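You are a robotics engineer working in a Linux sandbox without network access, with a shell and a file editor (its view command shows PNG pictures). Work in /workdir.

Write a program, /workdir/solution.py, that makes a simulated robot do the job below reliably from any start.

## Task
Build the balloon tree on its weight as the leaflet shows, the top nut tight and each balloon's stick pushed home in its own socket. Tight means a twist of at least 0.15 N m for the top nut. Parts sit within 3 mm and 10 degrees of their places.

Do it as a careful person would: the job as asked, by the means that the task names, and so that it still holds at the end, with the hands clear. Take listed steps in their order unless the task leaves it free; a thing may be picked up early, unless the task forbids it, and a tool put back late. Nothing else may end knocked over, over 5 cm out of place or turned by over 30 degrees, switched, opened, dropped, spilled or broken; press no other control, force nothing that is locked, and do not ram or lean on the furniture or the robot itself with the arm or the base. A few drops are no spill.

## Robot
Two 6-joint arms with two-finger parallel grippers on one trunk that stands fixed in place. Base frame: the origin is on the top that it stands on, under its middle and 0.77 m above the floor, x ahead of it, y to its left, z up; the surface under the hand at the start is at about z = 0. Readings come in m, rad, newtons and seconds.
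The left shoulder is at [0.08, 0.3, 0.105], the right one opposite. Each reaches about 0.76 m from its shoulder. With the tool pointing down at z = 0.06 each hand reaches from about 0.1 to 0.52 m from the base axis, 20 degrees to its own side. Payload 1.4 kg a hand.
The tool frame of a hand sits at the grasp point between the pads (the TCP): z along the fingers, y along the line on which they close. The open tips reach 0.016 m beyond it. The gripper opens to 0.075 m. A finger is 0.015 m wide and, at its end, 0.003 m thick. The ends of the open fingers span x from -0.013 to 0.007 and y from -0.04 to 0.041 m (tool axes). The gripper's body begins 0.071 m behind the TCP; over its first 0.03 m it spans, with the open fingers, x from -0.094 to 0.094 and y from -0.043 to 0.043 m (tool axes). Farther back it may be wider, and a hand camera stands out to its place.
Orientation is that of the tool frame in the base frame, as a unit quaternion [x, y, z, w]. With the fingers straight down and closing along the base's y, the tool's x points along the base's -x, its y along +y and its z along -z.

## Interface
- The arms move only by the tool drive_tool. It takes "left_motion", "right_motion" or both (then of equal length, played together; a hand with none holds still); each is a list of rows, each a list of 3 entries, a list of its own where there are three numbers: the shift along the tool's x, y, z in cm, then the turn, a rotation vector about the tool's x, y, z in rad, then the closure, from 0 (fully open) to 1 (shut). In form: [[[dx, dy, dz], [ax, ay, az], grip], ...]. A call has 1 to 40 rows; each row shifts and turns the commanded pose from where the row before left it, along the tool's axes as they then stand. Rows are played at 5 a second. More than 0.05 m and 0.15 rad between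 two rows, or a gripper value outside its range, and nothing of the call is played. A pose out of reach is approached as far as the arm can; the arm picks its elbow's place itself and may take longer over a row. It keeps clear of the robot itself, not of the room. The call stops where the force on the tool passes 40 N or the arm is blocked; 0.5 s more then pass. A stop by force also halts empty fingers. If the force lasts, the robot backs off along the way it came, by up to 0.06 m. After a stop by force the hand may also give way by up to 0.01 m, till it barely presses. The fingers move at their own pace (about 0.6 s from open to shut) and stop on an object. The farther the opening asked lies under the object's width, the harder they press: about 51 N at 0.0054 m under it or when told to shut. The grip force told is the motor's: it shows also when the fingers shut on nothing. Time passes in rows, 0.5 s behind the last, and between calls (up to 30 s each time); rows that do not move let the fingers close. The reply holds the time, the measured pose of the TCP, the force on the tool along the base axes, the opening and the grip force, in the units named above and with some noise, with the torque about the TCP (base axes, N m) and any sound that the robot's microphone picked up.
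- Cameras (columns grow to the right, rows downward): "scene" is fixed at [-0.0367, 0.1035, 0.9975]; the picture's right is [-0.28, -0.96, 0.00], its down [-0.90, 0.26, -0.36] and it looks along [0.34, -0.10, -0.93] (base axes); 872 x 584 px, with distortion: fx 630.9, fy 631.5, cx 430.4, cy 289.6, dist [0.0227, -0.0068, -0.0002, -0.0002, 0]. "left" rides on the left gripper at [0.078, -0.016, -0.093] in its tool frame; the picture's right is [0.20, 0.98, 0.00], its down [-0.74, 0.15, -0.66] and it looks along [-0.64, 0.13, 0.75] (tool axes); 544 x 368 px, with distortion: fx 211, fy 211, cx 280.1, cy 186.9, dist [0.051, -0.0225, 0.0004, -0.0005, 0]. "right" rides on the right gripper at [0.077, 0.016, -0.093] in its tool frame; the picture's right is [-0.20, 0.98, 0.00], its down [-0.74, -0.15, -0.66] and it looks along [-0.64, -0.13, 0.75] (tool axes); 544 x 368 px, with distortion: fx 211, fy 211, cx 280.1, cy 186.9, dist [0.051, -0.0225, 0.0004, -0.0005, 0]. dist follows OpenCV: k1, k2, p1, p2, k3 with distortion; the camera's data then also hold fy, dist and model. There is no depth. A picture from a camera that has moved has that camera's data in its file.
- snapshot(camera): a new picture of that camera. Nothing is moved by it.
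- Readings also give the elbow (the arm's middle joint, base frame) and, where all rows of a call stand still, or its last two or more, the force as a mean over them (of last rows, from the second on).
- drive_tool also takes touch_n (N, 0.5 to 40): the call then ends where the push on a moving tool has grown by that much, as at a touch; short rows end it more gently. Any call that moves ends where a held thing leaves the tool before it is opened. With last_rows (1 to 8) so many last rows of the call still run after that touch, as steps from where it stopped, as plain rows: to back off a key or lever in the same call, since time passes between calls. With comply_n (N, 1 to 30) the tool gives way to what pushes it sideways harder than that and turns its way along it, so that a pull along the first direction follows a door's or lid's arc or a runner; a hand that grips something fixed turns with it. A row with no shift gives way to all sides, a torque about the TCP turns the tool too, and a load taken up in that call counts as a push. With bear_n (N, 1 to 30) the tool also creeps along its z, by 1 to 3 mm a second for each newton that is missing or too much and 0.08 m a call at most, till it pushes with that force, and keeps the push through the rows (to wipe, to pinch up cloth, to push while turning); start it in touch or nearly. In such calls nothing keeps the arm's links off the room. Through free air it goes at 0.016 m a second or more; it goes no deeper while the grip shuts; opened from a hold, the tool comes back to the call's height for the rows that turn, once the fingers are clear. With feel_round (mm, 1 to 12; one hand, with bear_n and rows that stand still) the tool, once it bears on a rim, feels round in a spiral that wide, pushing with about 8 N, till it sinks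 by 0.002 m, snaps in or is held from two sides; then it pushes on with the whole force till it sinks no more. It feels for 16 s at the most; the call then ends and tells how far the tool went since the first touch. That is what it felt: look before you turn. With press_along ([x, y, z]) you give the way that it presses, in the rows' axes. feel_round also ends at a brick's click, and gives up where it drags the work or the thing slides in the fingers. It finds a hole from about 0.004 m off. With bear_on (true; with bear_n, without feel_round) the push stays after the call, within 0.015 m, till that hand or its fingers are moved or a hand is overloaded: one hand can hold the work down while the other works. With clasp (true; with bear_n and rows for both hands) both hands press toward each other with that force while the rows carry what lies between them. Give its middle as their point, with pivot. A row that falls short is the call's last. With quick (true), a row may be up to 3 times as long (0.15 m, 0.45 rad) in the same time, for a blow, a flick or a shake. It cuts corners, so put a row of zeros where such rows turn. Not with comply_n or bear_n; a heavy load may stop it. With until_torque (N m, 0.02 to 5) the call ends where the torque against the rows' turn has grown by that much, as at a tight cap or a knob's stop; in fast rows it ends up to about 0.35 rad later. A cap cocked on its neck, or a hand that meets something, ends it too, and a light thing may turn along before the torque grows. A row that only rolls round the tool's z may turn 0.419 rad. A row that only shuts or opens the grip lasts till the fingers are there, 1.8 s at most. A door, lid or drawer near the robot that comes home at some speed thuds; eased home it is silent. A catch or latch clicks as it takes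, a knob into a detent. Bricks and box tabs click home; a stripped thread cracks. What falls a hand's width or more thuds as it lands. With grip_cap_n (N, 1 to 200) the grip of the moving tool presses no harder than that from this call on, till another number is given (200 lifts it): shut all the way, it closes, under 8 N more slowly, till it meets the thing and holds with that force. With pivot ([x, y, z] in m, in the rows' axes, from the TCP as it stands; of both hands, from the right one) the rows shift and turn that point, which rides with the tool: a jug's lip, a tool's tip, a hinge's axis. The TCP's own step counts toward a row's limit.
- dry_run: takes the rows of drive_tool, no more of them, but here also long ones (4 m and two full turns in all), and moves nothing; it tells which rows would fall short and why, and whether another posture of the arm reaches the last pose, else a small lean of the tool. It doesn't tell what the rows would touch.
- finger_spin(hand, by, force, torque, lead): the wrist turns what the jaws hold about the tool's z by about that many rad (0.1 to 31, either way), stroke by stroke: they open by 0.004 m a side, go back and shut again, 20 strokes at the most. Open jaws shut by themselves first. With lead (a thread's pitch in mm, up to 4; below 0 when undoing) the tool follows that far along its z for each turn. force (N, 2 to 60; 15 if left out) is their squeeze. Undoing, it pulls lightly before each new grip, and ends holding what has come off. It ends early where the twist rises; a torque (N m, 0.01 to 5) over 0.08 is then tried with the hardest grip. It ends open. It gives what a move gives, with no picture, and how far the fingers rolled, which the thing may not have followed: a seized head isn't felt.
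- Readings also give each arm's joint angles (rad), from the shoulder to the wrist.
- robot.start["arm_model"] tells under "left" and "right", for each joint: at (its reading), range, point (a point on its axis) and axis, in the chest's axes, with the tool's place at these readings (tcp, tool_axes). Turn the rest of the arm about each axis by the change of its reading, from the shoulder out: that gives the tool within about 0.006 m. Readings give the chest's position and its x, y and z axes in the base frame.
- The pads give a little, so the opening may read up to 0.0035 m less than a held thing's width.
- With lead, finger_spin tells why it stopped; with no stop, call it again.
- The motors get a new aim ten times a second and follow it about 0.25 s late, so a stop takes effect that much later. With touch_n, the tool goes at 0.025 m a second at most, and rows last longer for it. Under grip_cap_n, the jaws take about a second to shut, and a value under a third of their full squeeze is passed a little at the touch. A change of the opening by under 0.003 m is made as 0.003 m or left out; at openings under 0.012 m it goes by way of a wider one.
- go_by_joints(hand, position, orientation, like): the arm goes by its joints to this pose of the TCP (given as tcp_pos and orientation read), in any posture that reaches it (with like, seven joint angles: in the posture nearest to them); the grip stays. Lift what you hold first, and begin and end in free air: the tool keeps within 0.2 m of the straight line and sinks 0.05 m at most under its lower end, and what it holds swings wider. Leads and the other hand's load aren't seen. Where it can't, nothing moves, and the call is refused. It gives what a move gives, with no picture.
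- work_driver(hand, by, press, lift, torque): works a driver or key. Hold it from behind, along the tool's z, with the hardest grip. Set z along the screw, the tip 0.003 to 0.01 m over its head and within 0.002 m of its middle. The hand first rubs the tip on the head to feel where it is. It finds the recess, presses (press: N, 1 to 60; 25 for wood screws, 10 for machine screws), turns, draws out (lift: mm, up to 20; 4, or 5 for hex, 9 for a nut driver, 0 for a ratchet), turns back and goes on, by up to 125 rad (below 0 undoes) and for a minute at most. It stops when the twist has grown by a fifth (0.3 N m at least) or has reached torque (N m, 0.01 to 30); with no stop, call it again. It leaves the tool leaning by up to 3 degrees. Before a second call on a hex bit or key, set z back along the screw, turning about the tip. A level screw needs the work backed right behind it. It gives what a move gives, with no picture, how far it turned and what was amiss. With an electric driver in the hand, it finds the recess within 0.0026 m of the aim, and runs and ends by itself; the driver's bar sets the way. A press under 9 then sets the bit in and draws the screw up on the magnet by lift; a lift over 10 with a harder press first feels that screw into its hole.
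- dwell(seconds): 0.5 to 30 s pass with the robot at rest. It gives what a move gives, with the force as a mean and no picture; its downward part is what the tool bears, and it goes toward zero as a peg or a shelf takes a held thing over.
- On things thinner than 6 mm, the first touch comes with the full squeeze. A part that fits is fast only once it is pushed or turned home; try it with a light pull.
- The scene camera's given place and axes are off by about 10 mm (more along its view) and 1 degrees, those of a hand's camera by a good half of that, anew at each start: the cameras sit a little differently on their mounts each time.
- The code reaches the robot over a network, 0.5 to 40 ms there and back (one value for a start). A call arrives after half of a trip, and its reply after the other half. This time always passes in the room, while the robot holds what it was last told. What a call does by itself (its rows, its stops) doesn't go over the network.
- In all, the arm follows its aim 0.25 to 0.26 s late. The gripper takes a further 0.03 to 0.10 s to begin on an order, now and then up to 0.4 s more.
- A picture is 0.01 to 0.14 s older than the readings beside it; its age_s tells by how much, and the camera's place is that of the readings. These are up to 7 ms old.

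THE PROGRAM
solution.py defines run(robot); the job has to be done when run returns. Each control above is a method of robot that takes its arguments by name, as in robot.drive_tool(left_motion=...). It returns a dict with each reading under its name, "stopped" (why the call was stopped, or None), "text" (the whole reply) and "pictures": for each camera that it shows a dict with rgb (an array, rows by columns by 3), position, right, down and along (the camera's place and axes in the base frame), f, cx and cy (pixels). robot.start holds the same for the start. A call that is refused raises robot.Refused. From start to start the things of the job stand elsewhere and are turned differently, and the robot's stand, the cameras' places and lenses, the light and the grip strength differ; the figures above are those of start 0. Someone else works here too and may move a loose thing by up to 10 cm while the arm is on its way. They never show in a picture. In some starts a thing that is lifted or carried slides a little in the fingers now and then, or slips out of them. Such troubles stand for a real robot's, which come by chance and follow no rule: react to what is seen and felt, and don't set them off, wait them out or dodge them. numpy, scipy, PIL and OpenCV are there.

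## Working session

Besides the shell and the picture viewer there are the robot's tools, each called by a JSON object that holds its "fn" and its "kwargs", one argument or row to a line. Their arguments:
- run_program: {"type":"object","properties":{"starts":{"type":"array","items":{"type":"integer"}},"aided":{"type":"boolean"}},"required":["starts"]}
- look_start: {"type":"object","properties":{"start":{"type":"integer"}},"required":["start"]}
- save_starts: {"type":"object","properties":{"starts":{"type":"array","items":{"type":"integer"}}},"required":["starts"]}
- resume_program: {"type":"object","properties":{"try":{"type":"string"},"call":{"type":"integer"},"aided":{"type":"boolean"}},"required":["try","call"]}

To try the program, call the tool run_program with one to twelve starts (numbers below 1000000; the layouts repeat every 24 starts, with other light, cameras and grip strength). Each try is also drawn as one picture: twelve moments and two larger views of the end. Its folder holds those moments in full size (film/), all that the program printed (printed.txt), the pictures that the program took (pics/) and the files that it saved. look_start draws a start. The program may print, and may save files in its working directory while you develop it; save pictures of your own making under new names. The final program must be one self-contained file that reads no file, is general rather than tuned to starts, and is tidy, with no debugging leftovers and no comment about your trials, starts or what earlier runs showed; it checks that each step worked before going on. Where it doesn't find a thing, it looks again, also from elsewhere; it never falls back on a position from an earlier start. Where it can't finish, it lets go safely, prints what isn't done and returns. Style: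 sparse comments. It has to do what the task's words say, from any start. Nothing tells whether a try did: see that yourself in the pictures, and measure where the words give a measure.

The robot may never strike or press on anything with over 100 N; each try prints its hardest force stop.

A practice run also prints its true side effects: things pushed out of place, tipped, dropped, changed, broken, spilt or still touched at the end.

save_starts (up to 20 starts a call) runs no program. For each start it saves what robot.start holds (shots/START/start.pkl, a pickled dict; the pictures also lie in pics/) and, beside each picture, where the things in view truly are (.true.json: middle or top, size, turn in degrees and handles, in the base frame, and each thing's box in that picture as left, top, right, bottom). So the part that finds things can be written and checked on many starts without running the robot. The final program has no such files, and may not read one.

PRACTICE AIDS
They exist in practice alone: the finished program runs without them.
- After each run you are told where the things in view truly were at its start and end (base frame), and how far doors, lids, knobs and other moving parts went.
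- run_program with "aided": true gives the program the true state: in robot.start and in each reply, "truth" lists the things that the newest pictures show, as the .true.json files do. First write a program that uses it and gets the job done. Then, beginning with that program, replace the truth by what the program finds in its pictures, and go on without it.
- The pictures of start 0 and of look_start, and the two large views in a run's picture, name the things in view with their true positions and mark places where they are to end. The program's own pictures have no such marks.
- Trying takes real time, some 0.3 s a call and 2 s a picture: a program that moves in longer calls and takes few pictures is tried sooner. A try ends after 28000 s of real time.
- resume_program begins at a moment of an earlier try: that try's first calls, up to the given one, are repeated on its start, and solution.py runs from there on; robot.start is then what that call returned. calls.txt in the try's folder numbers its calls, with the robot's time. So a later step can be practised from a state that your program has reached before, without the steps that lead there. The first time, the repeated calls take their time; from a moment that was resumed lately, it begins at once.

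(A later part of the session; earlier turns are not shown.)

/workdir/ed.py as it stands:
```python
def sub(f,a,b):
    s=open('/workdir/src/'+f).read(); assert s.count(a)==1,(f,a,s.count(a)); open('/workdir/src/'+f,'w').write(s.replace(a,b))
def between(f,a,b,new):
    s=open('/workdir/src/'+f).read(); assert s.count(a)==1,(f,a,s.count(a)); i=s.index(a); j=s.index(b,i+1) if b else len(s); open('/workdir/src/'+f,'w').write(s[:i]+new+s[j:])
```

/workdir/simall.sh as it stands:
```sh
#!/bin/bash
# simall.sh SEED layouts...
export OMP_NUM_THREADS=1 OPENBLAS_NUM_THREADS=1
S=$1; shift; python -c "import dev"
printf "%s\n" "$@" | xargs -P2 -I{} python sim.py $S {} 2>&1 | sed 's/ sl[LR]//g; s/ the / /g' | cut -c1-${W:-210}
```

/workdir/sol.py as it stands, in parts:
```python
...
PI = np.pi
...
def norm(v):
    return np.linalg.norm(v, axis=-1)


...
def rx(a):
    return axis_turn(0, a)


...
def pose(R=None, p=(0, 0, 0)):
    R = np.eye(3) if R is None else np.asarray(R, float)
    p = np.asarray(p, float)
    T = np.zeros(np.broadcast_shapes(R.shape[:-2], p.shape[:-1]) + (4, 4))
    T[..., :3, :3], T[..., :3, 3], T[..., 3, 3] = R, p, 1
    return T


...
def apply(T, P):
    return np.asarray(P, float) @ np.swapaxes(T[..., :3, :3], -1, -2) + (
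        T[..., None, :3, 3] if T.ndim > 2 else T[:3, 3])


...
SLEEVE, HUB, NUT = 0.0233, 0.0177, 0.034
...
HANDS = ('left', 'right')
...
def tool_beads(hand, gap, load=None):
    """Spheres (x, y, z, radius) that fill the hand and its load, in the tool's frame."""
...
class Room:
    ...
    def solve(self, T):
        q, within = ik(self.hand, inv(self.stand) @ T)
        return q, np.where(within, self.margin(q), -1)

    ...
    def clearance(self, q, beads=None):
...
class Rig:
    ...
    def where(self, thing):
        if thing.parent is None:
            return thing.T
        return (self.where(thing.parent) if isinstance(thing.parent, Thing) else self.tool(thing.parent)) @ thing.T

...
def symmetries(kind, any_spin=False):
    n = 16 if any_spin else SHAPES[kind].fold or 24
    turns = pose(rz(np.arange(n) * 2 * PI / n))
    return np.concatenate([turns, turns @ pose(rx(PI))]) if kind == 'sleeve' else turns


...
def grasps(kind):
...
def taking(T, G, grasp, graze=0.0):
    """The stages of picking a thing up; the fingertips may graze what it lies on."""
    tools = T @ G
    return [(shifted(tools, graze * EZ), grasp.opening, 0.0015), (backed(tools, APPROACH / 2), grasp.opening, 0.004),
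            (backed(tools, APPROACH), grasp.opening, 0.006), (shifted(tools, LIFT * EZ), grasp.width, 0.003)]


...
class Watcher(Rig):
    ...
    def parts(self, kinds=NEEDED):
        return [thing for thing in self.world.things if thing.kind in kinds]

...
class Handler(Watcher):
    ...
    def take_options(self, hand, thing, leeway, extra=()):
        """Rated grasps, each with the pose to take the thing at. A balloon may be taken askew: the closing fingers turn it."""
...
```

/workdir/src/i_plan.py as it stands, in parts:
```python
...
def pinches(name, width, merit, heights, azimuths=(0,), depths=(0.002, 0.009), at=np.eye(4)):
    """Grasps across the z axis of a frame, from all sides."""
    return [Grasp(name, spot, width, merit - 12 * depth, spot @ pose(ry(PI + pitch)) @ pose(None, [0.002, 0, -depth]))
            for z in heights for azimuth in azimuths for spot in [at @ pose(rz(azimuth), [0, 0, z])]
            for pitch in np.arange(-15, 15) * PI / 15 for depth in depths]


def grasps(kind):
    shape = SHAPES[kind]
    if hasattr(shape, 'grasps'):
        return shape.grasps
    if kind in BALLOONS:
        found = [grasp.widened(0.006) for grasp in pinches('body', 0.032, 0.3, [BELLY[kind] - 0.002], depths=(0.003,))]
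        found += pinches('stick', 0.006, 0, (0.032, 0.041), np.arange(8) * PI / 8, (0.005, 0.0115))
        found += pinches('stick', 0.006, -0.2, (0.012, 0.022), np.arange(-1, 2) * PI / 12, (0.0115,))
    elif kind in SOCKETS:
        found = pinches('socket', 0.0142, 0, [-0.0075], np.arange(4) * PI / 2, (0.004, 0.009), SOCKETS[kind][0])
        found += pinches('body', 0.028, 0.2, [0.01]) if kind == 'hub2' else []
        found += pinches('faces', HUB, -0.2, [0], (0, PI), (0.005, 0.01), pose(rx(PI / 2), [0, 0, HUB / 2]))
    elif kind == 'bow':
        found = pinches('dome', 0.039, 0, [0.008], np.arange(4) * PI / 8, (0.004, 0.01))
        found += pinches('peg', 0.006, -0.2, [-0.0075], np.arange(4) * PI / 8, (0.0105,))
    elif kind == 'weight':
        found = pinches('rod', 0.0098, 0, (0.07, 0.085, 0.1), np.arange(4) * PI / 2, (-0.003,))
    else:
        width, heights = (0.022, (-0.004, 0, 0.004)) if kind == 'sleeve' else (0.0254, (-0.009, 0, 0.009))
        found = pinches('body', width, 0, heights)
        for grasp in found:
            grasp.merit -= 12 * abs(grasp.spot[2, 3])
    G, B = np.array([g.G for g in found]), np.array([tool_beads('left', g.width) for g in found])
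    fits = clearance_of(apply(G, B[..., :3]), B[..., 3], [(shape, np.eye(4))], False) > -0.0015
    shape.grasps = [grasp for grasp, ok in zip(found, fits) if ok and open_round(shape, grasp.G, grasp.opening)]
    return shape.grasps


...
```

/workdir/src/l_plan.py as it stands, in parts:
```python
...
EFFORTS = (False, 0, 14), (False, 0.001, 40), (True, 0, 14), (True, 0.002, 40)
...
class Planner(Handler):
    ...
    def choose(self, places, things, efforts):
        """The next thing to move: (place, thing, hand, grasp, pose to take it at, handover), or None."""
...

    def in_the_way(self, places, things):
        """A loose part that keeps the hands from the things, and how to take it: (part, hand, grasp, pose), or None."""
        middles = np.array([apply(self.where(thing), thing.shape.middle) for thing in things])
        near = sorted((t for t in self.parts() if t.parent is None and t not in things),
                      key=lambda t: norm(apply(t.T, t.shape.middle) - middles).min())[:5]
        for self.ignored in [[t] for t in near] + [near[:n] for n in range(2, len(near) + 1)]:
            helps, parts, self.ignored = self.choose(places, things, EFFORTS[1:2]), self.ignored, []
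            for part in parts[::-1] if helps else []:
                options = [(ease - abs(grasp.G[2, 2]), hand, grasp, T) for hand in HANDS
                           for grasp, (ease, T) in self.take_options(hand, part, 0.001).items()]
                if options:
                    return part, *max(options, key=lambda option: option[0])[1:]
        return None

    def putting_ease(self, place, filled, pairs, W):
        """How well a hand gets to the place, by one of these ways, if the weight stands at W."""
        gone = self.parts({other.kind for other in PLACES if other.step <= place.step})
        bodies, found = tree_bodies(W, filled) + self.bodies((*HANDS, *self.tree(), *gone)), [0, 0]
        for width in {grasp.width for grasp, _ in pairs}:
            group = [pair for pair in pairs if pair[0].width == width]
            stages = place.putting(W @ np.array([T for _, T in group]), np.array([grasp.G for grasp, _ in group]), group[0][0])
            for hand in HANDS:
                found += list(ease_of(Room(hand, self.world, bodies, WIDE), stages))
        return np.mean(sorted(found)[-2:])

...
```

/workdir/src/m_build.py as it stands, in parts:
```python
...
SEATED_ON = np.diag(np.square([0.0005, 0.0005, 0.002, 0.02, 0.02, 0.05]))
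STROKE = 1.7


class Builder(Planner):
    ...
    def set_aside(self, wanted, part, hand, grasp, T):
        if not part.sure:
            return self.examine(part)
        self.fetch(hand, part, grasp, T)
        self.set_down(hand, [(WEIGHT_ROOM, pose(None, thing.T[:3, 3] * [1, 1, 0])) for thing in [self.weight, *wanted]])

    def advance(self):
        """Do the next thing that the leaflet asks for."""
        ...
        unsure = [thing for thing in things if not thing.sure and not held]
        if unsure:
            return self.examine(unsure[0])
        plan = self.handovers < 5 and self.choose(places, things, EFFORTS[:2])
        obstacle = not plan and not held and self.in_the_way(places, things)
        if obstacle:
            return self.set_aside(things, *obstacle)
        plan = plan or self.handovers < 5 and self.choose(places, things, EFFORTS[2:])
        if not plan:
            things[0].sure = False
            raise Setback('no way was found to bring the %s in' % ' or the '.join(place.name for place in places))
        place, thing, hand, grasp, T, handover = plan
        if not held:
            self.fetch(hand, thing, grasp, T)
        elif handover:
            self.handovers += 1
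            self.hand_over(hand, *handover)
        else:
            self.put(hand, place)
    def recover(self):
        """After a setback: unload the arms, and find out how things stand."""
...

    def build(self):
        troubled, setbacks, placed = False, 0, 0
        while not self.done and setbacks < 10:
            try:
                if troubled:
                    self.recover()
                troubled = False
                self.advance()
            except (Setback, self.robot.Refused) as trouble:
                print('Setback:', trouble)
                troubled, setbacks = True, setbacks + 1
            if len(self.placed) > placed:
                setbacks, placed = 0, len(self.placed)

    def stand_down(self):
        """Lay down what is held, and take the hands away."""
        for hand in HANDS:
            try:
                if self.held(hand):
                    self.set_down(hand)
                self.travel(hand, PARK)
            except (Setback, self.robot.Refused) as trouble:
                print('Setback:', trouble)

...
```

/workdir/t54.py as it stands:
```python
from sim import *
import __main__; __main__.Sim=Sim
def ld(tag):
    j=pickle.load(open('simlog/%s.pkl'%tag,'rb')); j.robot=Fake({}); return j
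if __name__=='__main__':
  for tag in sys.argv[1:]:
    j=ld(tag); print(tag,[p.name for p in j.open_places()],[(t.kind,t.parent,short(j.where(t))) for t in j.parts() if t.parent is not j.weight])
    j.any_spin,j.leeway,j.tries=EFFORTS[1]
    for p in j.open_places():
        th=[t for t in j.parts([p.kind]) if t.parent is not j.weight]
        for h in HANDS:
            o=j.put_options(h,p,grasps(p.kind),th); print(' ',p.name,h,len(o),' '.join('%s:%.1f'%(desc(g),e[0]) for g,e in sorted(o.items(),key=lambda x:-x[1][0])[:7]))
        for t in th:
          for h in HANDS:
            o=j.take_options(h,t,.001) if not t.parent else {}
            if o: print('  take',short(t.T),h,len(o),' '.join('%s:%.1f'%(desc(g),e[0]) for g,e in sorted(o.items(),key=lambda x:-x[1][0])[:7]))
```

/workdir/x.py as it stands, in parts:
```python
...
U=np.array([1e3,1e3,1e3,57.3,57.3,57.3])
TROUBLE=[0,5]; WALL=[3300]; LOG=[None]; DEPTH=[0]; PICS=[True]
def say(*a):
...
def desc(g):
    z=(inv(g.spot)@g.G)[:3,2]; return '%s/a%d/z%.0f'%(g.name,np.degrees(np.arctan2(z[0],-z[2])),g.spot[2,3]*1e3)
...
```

```bash
cd /workdir && export OMP_NUM_THREADS=1 OPENBLAS_NUM_THREADS=1 && cat > t61.py <<'E'
from t60 import *
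j=ld('0_1'); t=[t for t in j.parts(['sleeve']) if not t.parent][0]; print(t.T.round(3),j.board.T.round(3))
room=j.room('right',('left',t),laden=False); n=0
for g in grasps('sleeve'):
  for T in t.T@symmetries('sleeve'):
    if (T@g.G)[2,2]<-.97 and abs(g.spot[2,3])<.001:
        st=taking(T,g.G,g,0); q,m=room.solve(np.array([s[0] for s in st]))
        if m.min()>-.3 and n<14: n+=1; print(desc(g),'%.2f'%g.merit,(T@g.G)[:3,2].round(2),m.round(2),[(room.clearance(qq,tool_beads('right',s[1]))[0]*1e3).round(1) for qq,s in zip(q,st)])
E
python t61.py | sed 's/np.float64//g'
```

```text
[[-0.139  0.    -0.99   0.426]
 [-0.99  -0.     0.139 -0.311]
 [ 0.     1.     0.     0.011]
 [ 0.     0.     0.     1.   ]] [[ 0.035  0.999  0.     0.307]
 [-0.999  0.035  0.    -0.212]
 [ 0.     0.     1.     0.   ]
 [ 0.     0.     0.     1.   ]]
body/a96/z0 -0.02 [ 0.1  -0.01 -0.99] [0.67 0.59 0.51 0.54] [(-4.9), (0.7), (23.0), (13.3)]
body/a96/z0 -0.11 [ 0.1  -0.01 -0.99] [0.64 0.57 0.49 0.51] [(-5.1), (7.6), (30.0), (20.2)]
body/a84/z0 -0.02 [-0.1   0.01 -0.99] [0.37 0.29 0.2  0.25] [(-5.2), (2.2), (23.7), (14.0)]
body/a84/z0 -0.11 [-0.1   0.01 -0.99] [0.34 0.26 0.17 0.22] [(-5.0), (8.3), (30.7), (20.9)]
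body/a-84/z0 -0.02 [ 0.1  -0.01 -0.99] [0.67 0.59 0.51 0.54] [(-4.9), (0.7), (23.0), (13.3)]
body/a-84/z0 -0.11 [ 0.1  -0.01 -0.99] [0.64 0.57 0.49 0.51] [(-5.1), (7.6), (30.0), (20.2)]
body/a-95/z0 -0.02 [-0.1   0.01 -0.99] [0.37 0.29 0.2  0.25] [(-5.2), (2.2), (23.7), (14.0)]
body/a-95/z0 -0.11 [-0.1   0.01 -0.99] [0.34 0.26 0.17 0.22] [(-5.0), (8.3), (30.7), (20.9)]
```

```bash
cd /workdir && export OMP_NUM_THREADS=1 OPENBLAS_NUM_THREADS=1 && python - <<'E'
from ed import *
sub('i_plan.py',"""        width, heights = (0.022, (-0.004, 0, 0.004)) if kind == 'sleeve' else (0.0254, (-0.009, 0, 0.009))
        found = pinches('body', width, 0, heights)
        for grasp in found:
            grasp.merit -= 12 * abs(grasp.spot[2, 3])
""","""        width, length, off = (0.022, SLEEVE, 0.004) if kind == 'sleeve' else (0.0254, NUT, 0.009)
        found = pinches('body', width, 0, [0]) + pinches('body', width, -12 * off, (-off, off))
        found += [g for g in pinches('faces', length, -0.4, [0], (0, PI), (0.008,), pose(rx(PI / 2))) if g.G[1, 2] > 0.99]
""")
between('l_plan.py','    def in_the_way(self','    def putting_ease','''    def in_the_way(self, places, things):
        """A loose part that keeps the hands from the things, and how to take it: (part, hand, grasp, pose), or None."""
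        middles = np.array([apply(self.where(thing), thing.shape.middle) for thing in things])
        near = sorted((t for t in self.parts() if t.parent is None and t not in things),
                      key=lambda t: norm(apply(t.T, t.shape.middle) - middles).min())[:5]
        for self.ignored in [[t] for t in near] + [near[:n] for n in range(2, len(near) + 1)]:
            helps, parts, self.ignored = self.choose(places, things, EFFORTS[1:2]), self.ignored, []
            found = helps and self.any_take(parts[::-1], 0.001)
            if found:
                return found
        return None

    def any_take(self, parts, leeway):
        """The first of the parts that a hand can take, and how, or None."""
        for part in parts:
            options = [(ease - abs(grasp.G[2, 2]), hand, grasp, T) for hand in HANDS
                       for grasp, (ease, T) in self.take_options(hand, part, leeway).items()]
            if options:
                return part, *max(options, key=lambda option: option[0])[1:]
        return None

''')
sub('m_build.py',"""        if not plan:
            things[0].sure = False
""","""        awkward = not plan and not held and self.any_take(things, 0.002)
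        if awkward:
            return self.set_aside(things, *awkward)
        if not plan:
            things[0].sure = False
""")
E
python - <<'E'
from x import *
for k in('sleeve','nut'): print([(desc(g),g.G[:3,2].round(2),g.G[:3,1].round(2)) for g in grasps(k) if g.name=='faces'])
E
./simall.sh 1 0 22 23 | sed 's/|  cpu.*//'; grep -m3 "sleeve faces" simlog/0_1.txt | cut -c1-200
```

```text
[('faces/a0/z0', array([ 0.,  1., -0.]), array([0., 0., 1.])), ('faces/a0/z0', array([-0.,  1., -0.]), array([-0., -0., -1.]))]
[('faces/a0/z0', array([ 0.,  1., -0.]), array([0., 0., 1.])), ('faces/a0/z0', array([-0.,  1., -0.]), array([-0., -0., -1.]))]
22  [280 -40  -0 boR huL huR nuR stL h puR h h puL piR teL h piR h h teL 
0  [240 -40  -0 h boL huR DOWN:sleeve z13 huR nuR puR h puR stL h piR piR h teR h h teL 
23  [300 -80  -15 h boL huR huR h nuL puR stL puL piR teL h teL h piR 
take right sleeve faces/a0/z0 [ 426 -311   11] 200 #70 t0
  grip right sleeve faces/a0/z0 [0 0 0] (right) 200 -> gap22.3 F[-1  0  0] #74 t0 
```

```bash
cd /workdir && python - <<'E'
from ed import *
between('m_build.py','    def build(self):','    def stand_down','''    def build(self):
        troubled, patience, placed = False, PATIENCE, 0
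        while not self.done and patience > 0:
            try:
                if troubled:
                    self.recover()
                troubled, patience = False, patience - 1
                self.advance()
            except (Setback, self.robot.Refused) as trouble:
                print('Setback:', trouble)
                troubled, patience = True, patience - 3
            if len(self.placed) > placed:
                patience, placed = PATIENCE, len(self.placed)

''')
sub('m_build.py','STROKE = 1.7\n','STROKE = 1.7\nPATIENCE = 50\n')
E
sed -i 's/WALL=\[3300\]/WALL=[4800]/' x.py; python -c "import dev"; cat exp3.py; free -m | head -2; df -h /workdir | tail -1
```

```text
from x import *
def run(robot): full(robot)
               total        used        free      shared  buff/cache   available
Mem:            3984         412        3394          13         407        3571
/dev/vda        252G  4.1G   78G   5% /
```

{"fn": "run_program", "kwargs": {
  "starts": [0,1,2,3,4,5,7,8,9],
  "aided": true
}}

```text
start 0: the program ran to its end; ended at 1508 s after 1009 calls; force stops 0; side effects: wj balloon3 is still touched; picture: runs/038_start0/film.png
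truly, at the start (base frame, m): balloon weight middle [0.358, -0.004, 0.064], turned 22.0 degrees; pegged bow middle [0.281, -0.364, 0.018], turned -58.0 degrees; spacer sleeve middle [0.231, -0.2, 0.03], turned -76.0 degrees; four-socket hub middle [0.381, -0.173, 0.032], turned -88.0 degrees; spacer sleeve middle [0.426, -0.311, 0.011], turned -8.0 degrees; two-socket hub middle [0.233, -0.148, 0.031], turned 161.0 degrees; pink heart balloon middle [0.266, 0.308, 0.073], turned -86.0 degrees; pink heart balloon middle [0.351, 0.169, 0.073], turned -86.0 degrees; teal round balloon middle [0.198, 0.267, 0.076], turned -86.0 degrees; teal round balloon middle [0.445, 0.217, 0.034], turned 135.0 degrees; purple heart balloon middle [0.206, 0.159, 0.073], turned -86.0 degrees; purple heart balloon middle [0.341, 0.278, 0.073], turned -86.0 degrees; gold star balloon middle [0.412, 0.316, 0.07], turned -85.0 degrees; top nut middle [0.32, -0.419, 0.013], turned -88.0 degrees; balloon block middle [0.31, 0.238, 0.011], turned -86.0 degrees; hub board middle [0.307, -0.212, 0.009], turned -88.0 degrees
truly, at the end (base frame, m): balloon weight middle [0.225, -0.006, 0.064], turned 0.0 degrees; pegged bow middle [0.225, -0.054, 0.042], turned 0.0 degrees; spacer sleeve middle [0.225, -0.006, 0.046], turned -130.0 degrees; four-socket hub middle [0.226, -0.006, 0.072], turned -92.0 degrees; spacer sleeve middle [0.225, -0.005, 0.087], turned -138.0 degrees; two-socket hub middle [0.225, -0.006, 0.111], turned 177.0 degrees; pink heart balloon middle [0.266, 0.308, 0.073], turned -86.0 degrees; pink heart balloon middle [0.196, -0.035, 0.087], turned 156.0 degrees; teal round balloon middle [0.198, 0.266, 0.076], turned -86.0 degrees; teal round balloon middle [0.159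, 0.064, 0.131], turned -169.0 degrees; purple heart balloon middle [0.288, -0.009, 0.161], turned 117.0 degrees; purple heart balloon middle [0.163, -0.002, 0.161], turned -63.0 degrees; gold star balloon middle [0.224, -0.003, 0.198], turned 4.0 degrees; top nut middle [0.225, -0.006, 0.134], turned -76.0 degrees; hub board middle [0.307, -0.212, 0.009], turned -88.0 degrees; balloon block middle [0.31, 0.238, 0.011], turned -86.0 degrees
truly, parts that move: white drawer unit top drawer slides from 0 (shut) to 250 (open) mm: 0 at the start, 0 to 0 on the way, 0 at the end
Setback: the upper sleeve does not go in
Setback: the purple has slid in the fingers
Setback: the right arm was held up
Setback: the weight is not where it was
Setback: the weight is not where it was
Setback: the weight is not where it was
    if TROUBLE[0]>TROUBLE[1]: raise RuntimeError('too many setbacks')
                              ^^^^^^^^^^^^^^^^^^^^^^^^^^^^^^^^^^^^^^^
RuntimeError: too many setbacks

start 1: the program ran to its end; ended at 1547 s after 1044 calls; force stops 0; side effects: wj balloon2 is still touched; picture: runs/038_start1/film.png
truly, at the start (base frame, m): balloon weight middle [0.243, 0.037, 0.064], turned 21.0 degrees; pegged bow middle [0.244, -0.319, 0.02], turned 79.0 degrees; spacer sleeve middle [0.351, -0.222, 0.03], turned 69.0 degrees; four-socket hub middle [0.385, -0.123, 0.032], turned -87.0 degrees; spacer sleeve middle [0.39, 0.013, 0.012], turned 105.0 degrees; two-socket hub middle [0.268, -0.172, 0.031], turned 20.0 degrees; pink heart balloon middle [0.26, 0.365, 0.073], turned -87.0 degrees; pink heart balloon middle [0.339, 0.225, 0.073], turned -32.0 degrees; teal round balloon middle [0.19, 0.325, 0.076], turned -87.0 degrees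; teal round balloon middle [0.409, 0.261, 0.076], turned -87.0 degrees; purple heart balloon middle [0.183, 0.144, 0.011], turned 110.0 degrees; purple heart balloon middle [0.334, 0.335, 0.073], turned -77.0 degrees; gold star balloon middle [0.407, 0.371, 0.07], turned -87.0 degrees; top nut middle [0.299, -0.277, 0.013], turned -27.0 degrees; balloon block middle [0.302, 0.294, 0.011], turned -87.0 degrees; hub board middle [0.313, -0.164, 0.009], turned -87.0 degrees
truly, at the end (base frame, m): balloon weight middle [0.185, 0.0, 0.064], turned 17.0 degrees; pegged bow middle [0.198, -0.046, 0.042], turned 16.0 degrees; spacer sleeve middle [0.184, 0.0, 0.087], turned 74.0 degrees; four-socket hub middle [0.185, 0.0, 0.072], turned -76.0 degrees; spacer sleeve middle [0.185, -0.001, 0.046], turned 162.0 degrees; two-socket hub middle [0.185, 0.0, 0.111], turned 14.0 degrees; pink heart balloon middle [0.469, -0.185, 0.012], turned 12.0 degrees; pink heart balloon middle [0.146, -0.063, 0.109], turned -31.0 degrees; teal round balloon middle [0.47, 0.04, 0.111], turned 7.0 degrees; teal round balloon middle [0.225, 0.065, 0.111], turned -8.0 degrees; purple heart balloon middle [0.245, 0.014, 0.161], turned -145.0 degrees; purple heart balloon middle [0.124, -0.015, 0.161], turned -8.0 degrees; gold star balloon middle [0.187, -0.003, 0.198], turned 18.0 degrees; top nut middle [0.185, 0.0, 0.134], turned -164.0 degrees; balloon tree leaflet middle [0.642, -0.007, 0.133], turned -109.0 degrees; hub board middle [0.313, -0.165, 0.009], turned -87.0 degrees
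truly, parts that move: white drawer unit top drawer slides from 0 (shut) to 250 (open) mm: 0 at the start, 0 to 0 on the way, 0 at the end
Setback: the sleeve is not where it was
Setback: the right arm was held up
Setback: the fingers did not shut on the teal
Setback: the right pink heart is not in its place
Setback: the fingers did not shut on the teal
Setback: the left arm was held up
    if TROUBLE[0]>TROUBLE[1]: raise RuntimeError('too many setbacks')
                              ^^^^^^^^^^^^^^^^^^^^^^^^^^^^^^^^^^^^^^^
RuntimeError: too many setbacks

start 2: the program ran to its end; ended at 1523 s after 1032 calls; force stops 0; side effects: wj balloon1 on the floor; wj balloon0 is still touched; wj balloon4 is still touched; picture: runs/038_start2/film.png
truly, at the start (base frame, m): balloon weight middle [0.252, 0.028, 0.064], turned -9.0 degrees; pegged bow middle [0.229, -0.318, 0.016], turned 63.0 degrees; spacer sleeve middle [0.254, -0.146, 0.03], turned -49.0 degrees; four-socket hub middle [0.38, -0.181, 0.032], turned -90.0 degrees; spacer sleeve middle [0.386, -0.297, 0.03], turned -2.0 degrees; two-socket hub middle [0.31, -0.197, 0.031], turned -67.0 degrees; pink heart balloon middle [0.272, 0.316, 0.073], turned -91.0 degrees; pink heart balloon middle [0.344, 0.175, 0.073], turned -90.0 degrees; teal round balloon middle [0.199, 0.283, 0.076], turned -90.0 degrees; teal round balloon middle [0.416, 0.207, 0.076], turned -88.0 degrees; purple heart balloon middle [0.2, 0.175, 0.073], turned -90.0 degrees; purple heart balloon middle [0.344, 0.283, 0.073], turned -90.0 degrees; gold star balloon middle [0.471, 0.365, 0.012], turned -173.0 degrees; top nut middle [0.339, -0.327, 0.013], turned -107.0 degrees; balloon block middle [0.31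, 0.246, 0.011], turned -90.0 degrees; hub board middle [0.305, -0.218, 0.009], turned -90.0 degrees
truly, at the end (base frame, m): balloon weight middle [0.232, -0.024, 0.064], turned 5.0 degrees; pegged bow middle [0.236, -0.072, 0.042], turned 4.0 degrees; spacer sleeve middle [0.232, -0.025, 0.046], turned -9.0 degrees; four-socket hub middle [0.232, -0.024, 0.072], turned -86.0 degrees; spacer sleeve middle [0.232, -0.025, 0.087], turned 115.0 degrees; two-socket hub middle [0.232, -0.025, 0.111], turned 2.0 degrees; pink heart balloon middle [0.306, -0.04, 0.241], turned 176.0 degrees; teal round balloon middle [0.195, 0.273, 0.076], turned -88.0 degrees; teal round balloon middle [0.283, 0.033, 0.111], turned -18.0 degrees; purple heart balloon middle [0.294, -0.023, 0.161], turned -152.0 degrees; purple heart balloon middle [0.169, -0.026, 0.161], turned -21.0 degrees; gold star balloon middle [0.235, -0.026, 0.198], turned -177.0 degrees; top nut middle [0.232, -0.024, 0.134], turned -105.0 degrees; hub board middle [0.308, -0.22, 0.009], turned -90.0 degrees; balloon tree leaflet middle [0.66, -0.055, 0.133], turned -97.0 degrees; balloon block middle [0.307, 0.239, 0.011], turned -88.0 degrees
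truly, parts that move: white drawer unit top drawer slides from 0 (shut) to 250 (open) mm: 0 at the start, 0 to 0 on the way, 0 at the end; white drawer unit middle drawer slides from 0 (shut) to 250 (open) mm: -0 at the start, -0 to -0 on the way, -0 at the end
Setback: the fingers did not shut on the bow
Setback: the right arm was held up
Setback: the weight is not where it was
Setback: the right arm was held up
Setback: the right pink heart is not in its place
Setback: the weight is not where it was
    if TROUBLE[0]>TROUBLE[1]: raise RuntimeError('too many setbacks')
                              ^^^^^^^^^^^^^^^^^^^^^^^^^^^^^^^^^^^^^^^
RuntimeError: too many setbacks

start 3: the program ran to its end; ended at 1614 s after 1060 calls; force stops 0; side effects: wj balloon3 is still touched; picture: runs/038_start3/film.png
truly, at the start (base frame, m): balloon weight middle [0.371, 0.0, 0.064], turned -166.0 degrees; pegged bow middle [0.23, -0.263, 0.025], turned -90.0 degrees; spacer sleeve middle [0.235, -0.194, 0.03], turned 77.0 degrees; four-socket hub middle [0.38, -0.181, 0.032], turned -90.0 degrees; spacer sleeve middle [0.443, -0.237, 0.012], turned 152.0 degrees; two-socket hub middle [0.298, -0.149, 0.03], turned 91.0 degrees; pink heart balloon middle [0.274, 0.306, 0.073], turned -88.0 degrees; pink heart balloon middle [0.351, 0.164, 0.073], turned -88.0 degrees; teal round balloon middle [0.204, 0.268, 0.076], turned -88.0 degrees; teal round balloon middle [0.423, 0.201, 0.076], turned -88.0 degrees; purple heart balloon middle [0.207, 0.161, 0.073], turned -88.0 degrees; purple heart balloon middle [0.348, 0.274, 0.073], turned -88.0 degrees; gold star balloon middle [0.449, 0.351, 0.021], turned 145.0 degrees; top nut middle [0.257,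 -0.148, 0.031], turned -5.0 degrees; balloon block middle [0.315, 0.236, 0.011], turned -88.0 degrees; hub board middle [0.305, -0.218, 0.009], turned -90.0 degrees
truly, at the end (base frame, m): balloon weight middle [0.269, -0.016, 0.064], turned -166.0 degrees; pegged bow middle [0.257, 0.03, 0.042], turned 15.0 degrees; spacer sleeve middle [0.268, -0.016, 0.046], turned -9.0 degrees; four-socket hub middle [0.269, -0.016, 0.072], turned -76.0 degrees; spacer sleeve middle [0.268, -0.016, 0.087], turned -97.0 degrees; two-socket hub middle [0.268, -0.016, 0.111], turned 13.0 degrees; pink heart balloon middle [0.278, 0.308, 0.073], turned -88.0 degrees; pink heart balloon middle [0.307, 0.047, 0.109], turned -8.0 degrees; teal round balloon middle [0.402, 0.0, 0.012], turned 57.0 degrees; teal round balloon middle [0.388, -0.098, 0.135], turned 145.0 degrees; purple heart balloon middle [0.208, -0.028, 0.162], turned -163.0 degrees; purple heart balloon middle [0.329, -0.001, 0.161], turned -141.0 degrees; gold star balloon middle [0.272, -0.018, 0.198], turned 16.0 degrees; top nut middle [0.269, -0.016, 0.134], turned -83.0 degrees; hub board middle [0.305, -0.218, 0.009], turned -90.0 degrees; balloon tree leaflet middle [0.616, -0.11, 0.133], turned -92.0 degrees
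truly, parts that move: white drawer unit top drawer slides from 0 (shut) to 250 (open) mm: 0 at the start, 0 to 0 on the way, 0 at the end
Setback: the purple is jammed in the block
Setback: the purple is jammed in the block
Setback: the fingers did not shut on the star
Setback: the right arm was held up
Setback: the left teal balloon is not in its place
Setback: the left teal balloon is not in its place
    if TROUBLE[0]>TROUBLE[1]: raise RuntimeError('too many setbacks')
                              ^^^^^^^^^^^^^^^^^^^^^^^^^^^^^^^^^^^^^^^
RuntimeError: too many setbacks

start 4: the program ran to its end; ended at 2087 s after 1442 calls; force stops 0; side effects: wj balloon3 is still touched; picture: runs/038_start4/film.png
truly, at the start (base frame, m): balloon weight middle [0.329, 0.049, 0.064], turned -13.0 degrees; pegged bow middle [0.235, -0.217, 0.025], turned -87.0 degrees; spacer sleeve middle [0.284, -0.215, 0.03], turned -177.0 degrees; four-socket hub middle [0.38, -0.127, 0.032], turned -87.0 degrees; spacer sleeve middle [0.449, -0.033, 0.012], turned -147.0 degrees; two-socket hub middle [0.303, -0.1, 0.03], turned 79.0 degrees; pink heart balloon middle [0.273, 0.369, 0.073], turned -89.0 degrees; pink heart balloon middle [0.347, 0.224, 0.073], turned -36.0 degrees; teal round balloon middle [0.169, 0.33, 0.021], turned -45.0 degrees; teal round balloon middle [0.417, 0.258, 0.076], turned -90.0 degrees; purple heart balloon middle [0.201, 0.225, 0.073], turned -90.0 degrees; purple heart balloon middle [0.349, 0.332, 0.073], turned -85.0 degrees; gold star balloon middle [0.402, 0.317, 0.034], turned -159.0 degrees; top nut middle [0.284, -0.272, 0.021], turned -87.0 degrees; balloon block middle [0.311, 0.296, 0.011], turned -90.0 degrees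; hub board middle [0.307, -0.168, 0.009], turned -87.0 degrees
truly, at the end (base frame, m): balloon weight middle [0.308, 0.089, 0.064], turned -8.0 degrees; pegged bow middle [0.302, 0.042, 0.042], turned -59.0 degrees; spacer sleeve middle [0.309, 0.089, 0.046], turned -172.0 degrees; four-socket hub middle [0.308, 0.089, 0.072], turned -100.0 degrees; spacer sleeve middle [0.308, 0.089, 0.087], turned -171.0 degrees; two-socket hub middle [0.308, 0.089, 0.111], turned 168.0 degrees; pink heart balloon middle [0.35, 0.029, 0.109], turned 12.0 degrees; pink heart balloon middle [0.248, 0.047, 0.109], turned -32.0 degrees; teal round balloon middle [0.377, 0.141, 0.111], turned 110.0 degrees; teal round balloon middle [0.251, 0.491, 0.195], turned -131.0 degrees; purple heart balloon middle [0.247, 0.101, 0.161], turned -125.0 degrees; purple heart balloon middle [0.369, 0.076, 0.161], turned -34.0 degrees; gold star balloon middle [0.305, 0.088, 0.198], turned 1.0 degrees; top nut middle [0.308, 0.089, 0.134], turned -113.0 degrees; hair roller middle [0.25, -0.704, 0.133], turned -180.0 degrees; hair roller middle [0.3, -0.704, 0.133], turned -180.0 degrees
truly, parts that move: white drawer unit top drawer slides from 0 (shut) to 250 (open) mm: 0 at the start, 0 to 0 on the way, 0 at the end; cocoa matte eyeshadow palette lid turns from 0 (shut) to 115 (open) degrees: -0 at the start, -0 to -0 on the way, -0 at the end
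Setback: the left arm was held up
Setback: the left arm was held up
Setback: the pink is jammed in the block
Setback: the fingers did not shut on the teal
Setback: the left teal balloon is not in its place
Setback: the weight is not where it was
    if TROUBLE[0]>TROUBLE[1]: raise RuntimeError('too many setbacks')
                              ^^^^^^^^^^^^^^^^^^^^^^^^^^^^^^^^^^^^^^^
RuntimeError: too many setbacks

start 5: the program ran to its end; ended at 1739 s after 1147 calls; force stops 0; side effects: wj balloon2 is still touched; picture: runs/038_start5/film.png
truly, at the start (base frame, m): balloon weight middle [0.338, 0.057, 0.064], turned 14.0 degrees; pegged bow middle [0.245, -0.195, 0.025], turned -89.0 degrees; spacer sleeve middle [0.237, -0.275, 0.012], turned -51.0 degrees; four-socket hub middle [0.393, -0.11, 0.032], turned -89.0 degrees; spacer sleeve middle [0.392, -0.22, 0.03], turned 57.0 degrees; two-socket hub middle [0.303, -0.145, 0.031], turned 100.0 degrees; pink heart balloon middle [0.28, 0.368, 0.073], turned -91.0 degrees; pink heart balloon middle [0.347, 0.226, 0.073], turned -81.0 degrees; teal round balloon middle [0.207, 0.333, 0.076], turned -91.0 degrees; teal round balloon middle [0.422, 0.254, 0.076], turned -91.0 degrees; purple heart balloon middle [0.176, 0.154, 0.011], turned 2.0 degrees; purple heart balloon middle [0.35, 0.33, 0.073], turned -90.0 degrees; gold star balloon middle [0.425, 0.364, 0.07], turned -91.0 degrees; top nut middle [0.238, -0.113, 0.035], turned -89.0 degrees; balloon block middle [0.316, 0.294, 0.011], turned -91.0 degrees; hub board middle [0.319, -0.148, 0.009], turned -89.0 degrees
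truly, at the end (base frame, m): balloon weight middle [0.303, 0.084, 0.064], turned -14.0 degrees; pegged bow middle [0.292, 0.037, 0.042], turned 153.0 degrees; spacer sleeve middle [0.303, 0.084, 0.087], turned -10.0 degrees; four-socket hub middle [0.304, 0.084, 0.072], turned -105.0 degrees; spacer sleeve middle [0.304, 0.084, 0.046], turned 82.0 degrees; two-socket hub middle [0.303, 0.084, 0.111], turned -16.0 degrees; pink heart balloon middle [0.438, 0.099, 0.011], turned 5.0 degrees; pink heart balloon middle [0.24, 0.047, 0.109], turned -37.0 degrees; teal round balloon middle [0.439, 0.168, 0.104], turned 41.0 degrees; teal round balloon middle [0.265, 0.15, 0.111], turned 149.0 degrees; purple heart balloon middle [0.363, 0.067, 0.161], turned -38.0 degrees; purple heart balloon middle [0.244, 0.103, 0.161], turned 176.0 degrees; gold star balloon middle [0.305, 0.087, 0.198], turned 133.0 degrees; top nut middle [0.303, 0.084, 0.134], turned -108.0 degrees; hub board middle [0.319, -0.137, 0.009], turned -87.0 degrees; balloon block middle [0.316, 0.295, 0.011], turned -91.0 degrees
truly, parts that move: white drawer unit top drawer slides from 0 (shut) to 250 (open) mm: 0 at the start, 0 to 0 on the way, 0 at the end; white drawer unit middle drawer slides from 0 (shut) to 250 (open) mm: -0 at the start, -0 to -0 on the way, -0 at the end
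Setback: the left arm was held up
Setback: the fingers did not shut on the teal
Setback: the right pink heart is not in its place
Setback: the fingers did not shut on the teal
Setback: no way was found to bring the right pink heart in
Setback: the right teal balloon is not in its place
    if TROUBLE[0]>TROUBLE[1]: raise RuntimeError('too many setbacks')
                              ^^^^^^^^^^^^^^^^^^^^^^^^^^^^^^^^^^^^^^^
RuntimeError: too many setbacks

start 7: the program ran to its end; ended at 1694 s after 1101 calls; force stops 0; side effects: none; picture: runs/038_start7/film.png
truly, at the start (base frame, m): balloon weight middle [0.265, 0.006, 0.064], turned -119.0 degrees; pegged bow middle [0.22, -0.261, 0.025], turned -98.0 degrees; spacer sleeve middle [0.303, -0.353, 0.011], turned -11.0 degrees; four-socket hub middle [0.38, -0.201, 0.032], turned -98.0 degrees; spacer sleeve middle [0.425, -0.028, 0.012], turned 179.0 degrees; two-socket hub middle [0.298, -0.15, 0.03], turned 95.0 degrees; pink heart balloon middle [0.297, 0.315, 0.073], turned -106.0 degrees; pink heart balloon middle [0.357, 0.17, 0.073], turned -97.0 degrees; teal round balloon middle [0.376, 0.373, 0.022], turned -157.0 degrees; teal round balloon middle [0.431, 0.2, 0.076], turned -96.0 degrees; purple heart balloon middle [0.213, 0.178, 0.073], turned -94.0 degrees; purple heart balloon middle [0.364, 0.277, 0.073], turned -94.0 degrees; gold star balloon middle [0.443, 0.308, 0.07], turned -93.0 degrees; top nut middle [0.357, -0.344, 0.013], turned -25.0 degrees; balloon block middle [0.328, 0.243, 0.011], turned -94.0 degrees; hub board middle [0.301, -0.227, 0.009], turned -98.0 degrees
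truly, at the end (base frame, m): balloon weight middle [0.241, 0.042, 0.064], turned -3.0 degrees; pegged bow middle [0.239, -0.006, 0.042], turned -62.0 degrees; four-socket hub middle [0.241, 0.042, 0.072], turned -94.0 degrees; two-socket hub middle [0.241, 0.042, 0.111], turned -7.0 degrees; pink heart balloon middle [0.289, -0.014, 0.109], turned -162.0 degrees; pink heart balloon middle [0.185, -0.006, 0.109], turned 10.0 degrees; teal round balloon middle [0.496, 0.075, 0.012], turned -48.0 degrees; teal round balloon middle [0.191, 0.1, 0.111], turned 160.0 degrees; purple heart balloon middle [0.303, 0.035, 0.161], turned 16.0 degrees; purple heart balloon middle [0.179, 0.049, 0.161], turned -165.0 degrees; gold star balloon middle [0.238, 0.041, 0.198], turned -174.0 degrees; top nut middle [0.241, 0.042, 0.134], turned -158.0 degrees; balloon block middle [0.327, 0.241, 0.011], turned -96.0 degrees; hair roller middle [0.25, -0.754, 0.133], turned -180.0 degrees; hair roller middle [0.3, -0.754, 0.133], turned -180.0 degrees; hair roller middle [0.35, -0.754, 0.133], turned -180.0 degrees
truly, parts that move: white drawer unit top drawer slides from 0 (shut) to 250 (open) mm: 0 at the start, 0 to 0 on the way, 0 at the end; cocoa matte eyeshadow palette lid turns from 0 (shut) to 115 (open) degrees: -0 at the start, -0 to -0 on the way, -0 at the end; sand satin eyeshadow palette lid turns from 0 (shut) to 115 (open) degrees: -0 at the start, -0 to -0 on the way, -0 at the end
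Setback: the left arm was held up
Setback: the fingers did not shut on the teal
Setback: the right arm was held up
Setback: the right teal balloon is not in its place
Setback: the right teal balloon cannot be found
Setback: the left arm was held up
    if TROUBLE[0]>TROUBLE[1]: raise RuntimeError('too many setbacks')
                              ^^^^^^^^^^^^^^^^^^^^^^^^^^^^^^^^^^^^^^^
RuntimeError: too many setbacks

start 8: the program ran to its end; ended at 2024 s after 1379 calls; force stops 0; side effects: wj balloon3 is still touched; picture: runs/038_start8/film.png
truly, at the start (base frame, m): balloon weight middle [0.247, 0.006, 0.064], turned -15.0 degrees; pegged bow middle [0.229, -0.328, 0.02], turned -70.0 degrees; spacer sleeve middle [0.226, -0.168, 0.03], turned 140.0 degrees; four-socket hub middle [0.382, -0.162, 0.032], turned -87.0 degrees; spacer sleeve middle [0.374, -0.043, 0.012], turned -32.0 degrees; two-socket hub middle [0.316, -0.276, 0.031], turned -142.0 degrees; pink heart balloon middle [0.271, 0.299, 0.073], turned -84.0 degrees; pink heart balloon middle [0.34, 0.158, 0.073], turned -90.0 degrees; teal round balloon middle [0.196, 0.264, 0.076], turned -90.0 degrees; teal round balloon middle [0.485, -0.1, 0.012], turned 1.0 degrees; purple heart balloon middle [0.196, 0.156, 0.073], turned -90.0 degrees; purple heart balloon middle [0.339, 0.266, 0.073], turned -90.0 degrees; gold star balloon middle [0.418, 0.23, 0.034], turned 17.0 degrees; top nut middle [0.229, -0.247, 0.031], turned 6.0 degrees; balloon block middle [0.306, 0.229, 0.011], turned -90.0 degrees; hub board middle [0.309, -0.203, 0.009], turned -87.0 degrees
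truly, at the end (base frame, m): balloon weight middle [0.243, -0.011, 0.064], turned -16.0 degrees; pegged bow middle [0.23, -0.057, 0.042], turned 24.0 degrees; spacer sleeve middle [0.244, -0.011, 0.087], turned -128.0 degrees; four-socket hub middle [0.243, -0.011, 0.072], turned -108.0 degrees; spacer sleeve middle [0.243, -0.011, 0.046], turned 14.0 degrees; two-socket hub middle [0.243, -0.011, 0.111], turned 160.0 degrees; pink heart balloon middle [0.177, -0.045, 0.109], turned -40.0 degrees; pink heart balloon middle [0.277, -0.077, 0.109], turned 146.0 degrees; teal round balloon middle [0.433, -0.257, 0.025], turned 109.0 degrees; teal round balloon middle [0.308, 0.0, 0.168], turned 56.0 degrees; purple heart balloon middle [0.302, -0.033, 0.161], turned -143.0 degrees; purple heart balloon middle [0.184, 0.01, 0.161], turned 139.0 degrees; gold star balloon middle [0.241, -0.014, 0.198], turned -63.0 degrees; top nut middle [0.243, -0.011, 0.134], turned -121.0 degrees; balloon block middle [0.305, 0.227, 0.011], turned -90.0 degrees; hub board middle [0.309, -0.203, 0.009], turned -87.0 degrees
truly, parts that move: white drawer unit top drawer slides from 0 (shut) to 250 (open) mm: 0 at the start, 0 to 0 on the way, 0 at the end
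Setback: the upper sleeve cannot be found
Setback: the teal has slid in the fingers
Setback: the left arm was held up
Setback: the left arm was held up
Setback: the left teal balloon is not in its place
Setback: the weight is not where it was
    if TROUBLE[0]>TROUBLE[1]: raise RuntimeError('too many setbacks')
                              ^^^^^^^^^^^^^^^^^^^^^^^^^^^^^^^^^^^^^^^
RuntimeError: too many setbacks

start 9: the program ran to its end; ended at 1538 s after 970 calls; force stops 0; side effects: wj balloon1 is still touched; wj balloon3 is still touched; picture: runs/038_start9/film.png
truly, at the start (base frame, m): balloon weight middle [0.278, -0.084, 0.064], turned -9.0 degrees; pegged bow middle [0.23, -0.313, 0.025], turned -90.0 degrees; spacer sleeve middle [0.369, -0.294, 0.03], turned 99.0 degrees; four-socket hub middle [0.38, -0.231, 0.032], turned -90.0 degrees; spacer sleeve middle [0.442, -0.33, 0.012], turned -81.0 degrees; two-socket hub middle [0.294, -0.231, 0.031], turned -90.0 degrees; pink heart balloon middle [0.272, 0.269, 0.073], turned -91.0 degrees; pink heart balloon middle [0.348, 0.124, 0.073], turned -90.0 degrees; teal round balloon middle [0.185, 0.354, 0.012], turned 96.0 degrees; teal round balloon middle [0.446, 0.114, 0.034], turned 76.0 degrees; purple heart balloon middle [0.137, 0.057, 0.011], turned -22.0 degrees; purple heart balloon middle [0.343, 0.233, 0.073], turned -90.0 degrees; gold star balloon middle [0.41, 0.213, 0.034], turned 88.0 degrees; top nut middle [0.325, -0.313, 0.031], turned -22.0 degrees; hub board middle [0.305, -0.268, 0.009], turned -90.0 degrees; balloon block middle [0.31, 0.196, 0.011], turned -90.0 degrees
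truly, at the end (base frame, m): balloon weight middle [0.339, -0.049, 0.064], turned -24.0 degrees; pegged bow middle [0.319, -0.093, 0.042], turned -128.0 degrees; spacer sleeve middle [0.338, -0.049, 0.046], turned 18.0 degrees; four-socket hub middle [0.339, -0.049, 0.072], turned -117.0 degrees; spacer sleeve middle [0.338, -0.049, 0.087], turned -9.0 degrees; two-socket hub middle [0.339, -0.049, 0.111], turned 152.0 degrees; pink heart balloon middle [0.294, -0.065, 0.081], turned 136.0 degrees; teal round balloon middle [0.185, 0.354, 0.012], turned 96.0 degrees; teal round balloon middle [0.275, 0.014, 0.134], turned 177.0 degrees; purple heart balloon middle [0.394, -0.077, 0.161], turned -158.0 degrees; purple heart balloon middle [0.282, -0.019, 0.163], turned 130.0 degrees; gold star balloon middle [0.3, -0.228, 0.03], turned 41.0 degrees; top nut middle [0.339, -0.049, 0.134], turned 173.0 degrees; hub board middle [0.305, -0.268, 0.009], turned -90.0 degrees; balloon block middle [0.31, 0.196, 0.011], turned -90.0 degrees; balloon tree leaflet middle [0.575, -0.224, 0.133], turned -90.0 degrees
Setback: the right arm was held up
Setback: the right arm was held up
Setback: the right arm was held up
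Setback: the right arm was held up
Setback: the right arm was held up
Setback: the right arm was held up
    if TROUBLE[0]>TROUBLE[1]: raise RuntimeError('too many setbacks')
                              ^^^^^^^^^^^^^^^^^^^^^^^^^^^^^^^^^^^^^^^
RuntimeError: too many setbacks
```

```bash
cd /workdir
for s in 0 1 2 3 4 5 7 8 9; do echo "== $s"; grep -n "!!" runs/038_start$s/log.txt | sed 's/  */ /g; s/the //g' | cut -c1-100; done
```

```text
== 0
155: !! upper sleeve does not go in (in put) #366 t550
296: !! purple has slid in fingers (in put) #667 t1044
439: !! right arm was held up (in put) #915 t1393
451: !! weight is not where it was (in line_up) #935 t1417
462: !! weight is not where it was (in line_up) #957 t1450
479: !! weight is not where it was (in line_up) #1008 t1507
== 1
30: !! sleeve is not where it was (in grip) #133 t250
355: !! right arm was held up (in take) #744 t1135
461: !! fingers did not shut on teal (in grip) #930 t1372
471: !! right pink heart is not in its place (in inspect) #947 t1394
502: !! fingers did not shut on teal (in grip) #1038 t1542
508: !! left arm was held up (in set_down) #1044 t1547
== 2
55: !! fingers did not shut on bow (in grip) #137 t235
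362: !! right arm was held up (in put) #745 t1108
418: !! weight is not where it was (in line_up) #846 t1247
428: !! right arm was held up (in put) #859 t1265
462: !! right pink heart is not in its place (in inspect) #915 t1337
== 3
359: !! fingers did not shut on star (in grip) #766 t1157
438: !! right arm was held up (in put) #901 t1352
463: !! left teal balloon is not in its place (in inspect) #941 t1404
509: !! left teal balloon is not in its place (in inspect) #1059 t1613
== 4
39: !! left arm was held up (in put) #101 t188
358: !! left arm was held up (in examine) #813 t1190
613: !! fingers did not shut on teal (in grip) #1266 t1825
679: !! left teal balloon is not in its place (in inspect) #1394 t2002
== 5
231: !! left arm was held up (in examine) #483 t803
448: !! fingers did not shut on teal (in grip) #872 t1315
458: !! right pink heart is not in its place (in inspect) #889 t1338
492: !! fingers did not shut on teal (in grip) #972 t1474
579: !! right teal balloon is not in its place (in inspect) #1146 t1737
== 7
241: !! left arm was held up (in take) #495 t844
486: !! fingers did not shut on teal (in grip) #921 t1443
510: !! right arm was held up (in hand_over) #951 t1483
559: !! right teal balloon is not in its place (in inspect) #1041 t1592
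574: !! left arm was held up (in tour) #1101 t1694
== 8
436: !! teal has slid in fingers (in put) #965 t1462
573: !! left arm was held up (in inspect) #1277 t1857
582: !! left arm was held up (in inspect) #1286 t1864
592: !! left teal balloon is not in its place (in inspect) #1299 t1877
617: !! weight is not where it was (in inspect) #1378 t2022
== 9
400: !! right arm was held up (in put) #909 t1421
411: !! right arm was held up (in put) #927 t1457
420: !! right arm was held up (in put) #937 t1478
430: !! right arm was held up (in put) #951 t1507
444: !! right arm was held up (in put) #960 t1521
459: !! right arm was held up (in put) #970 t1538
```

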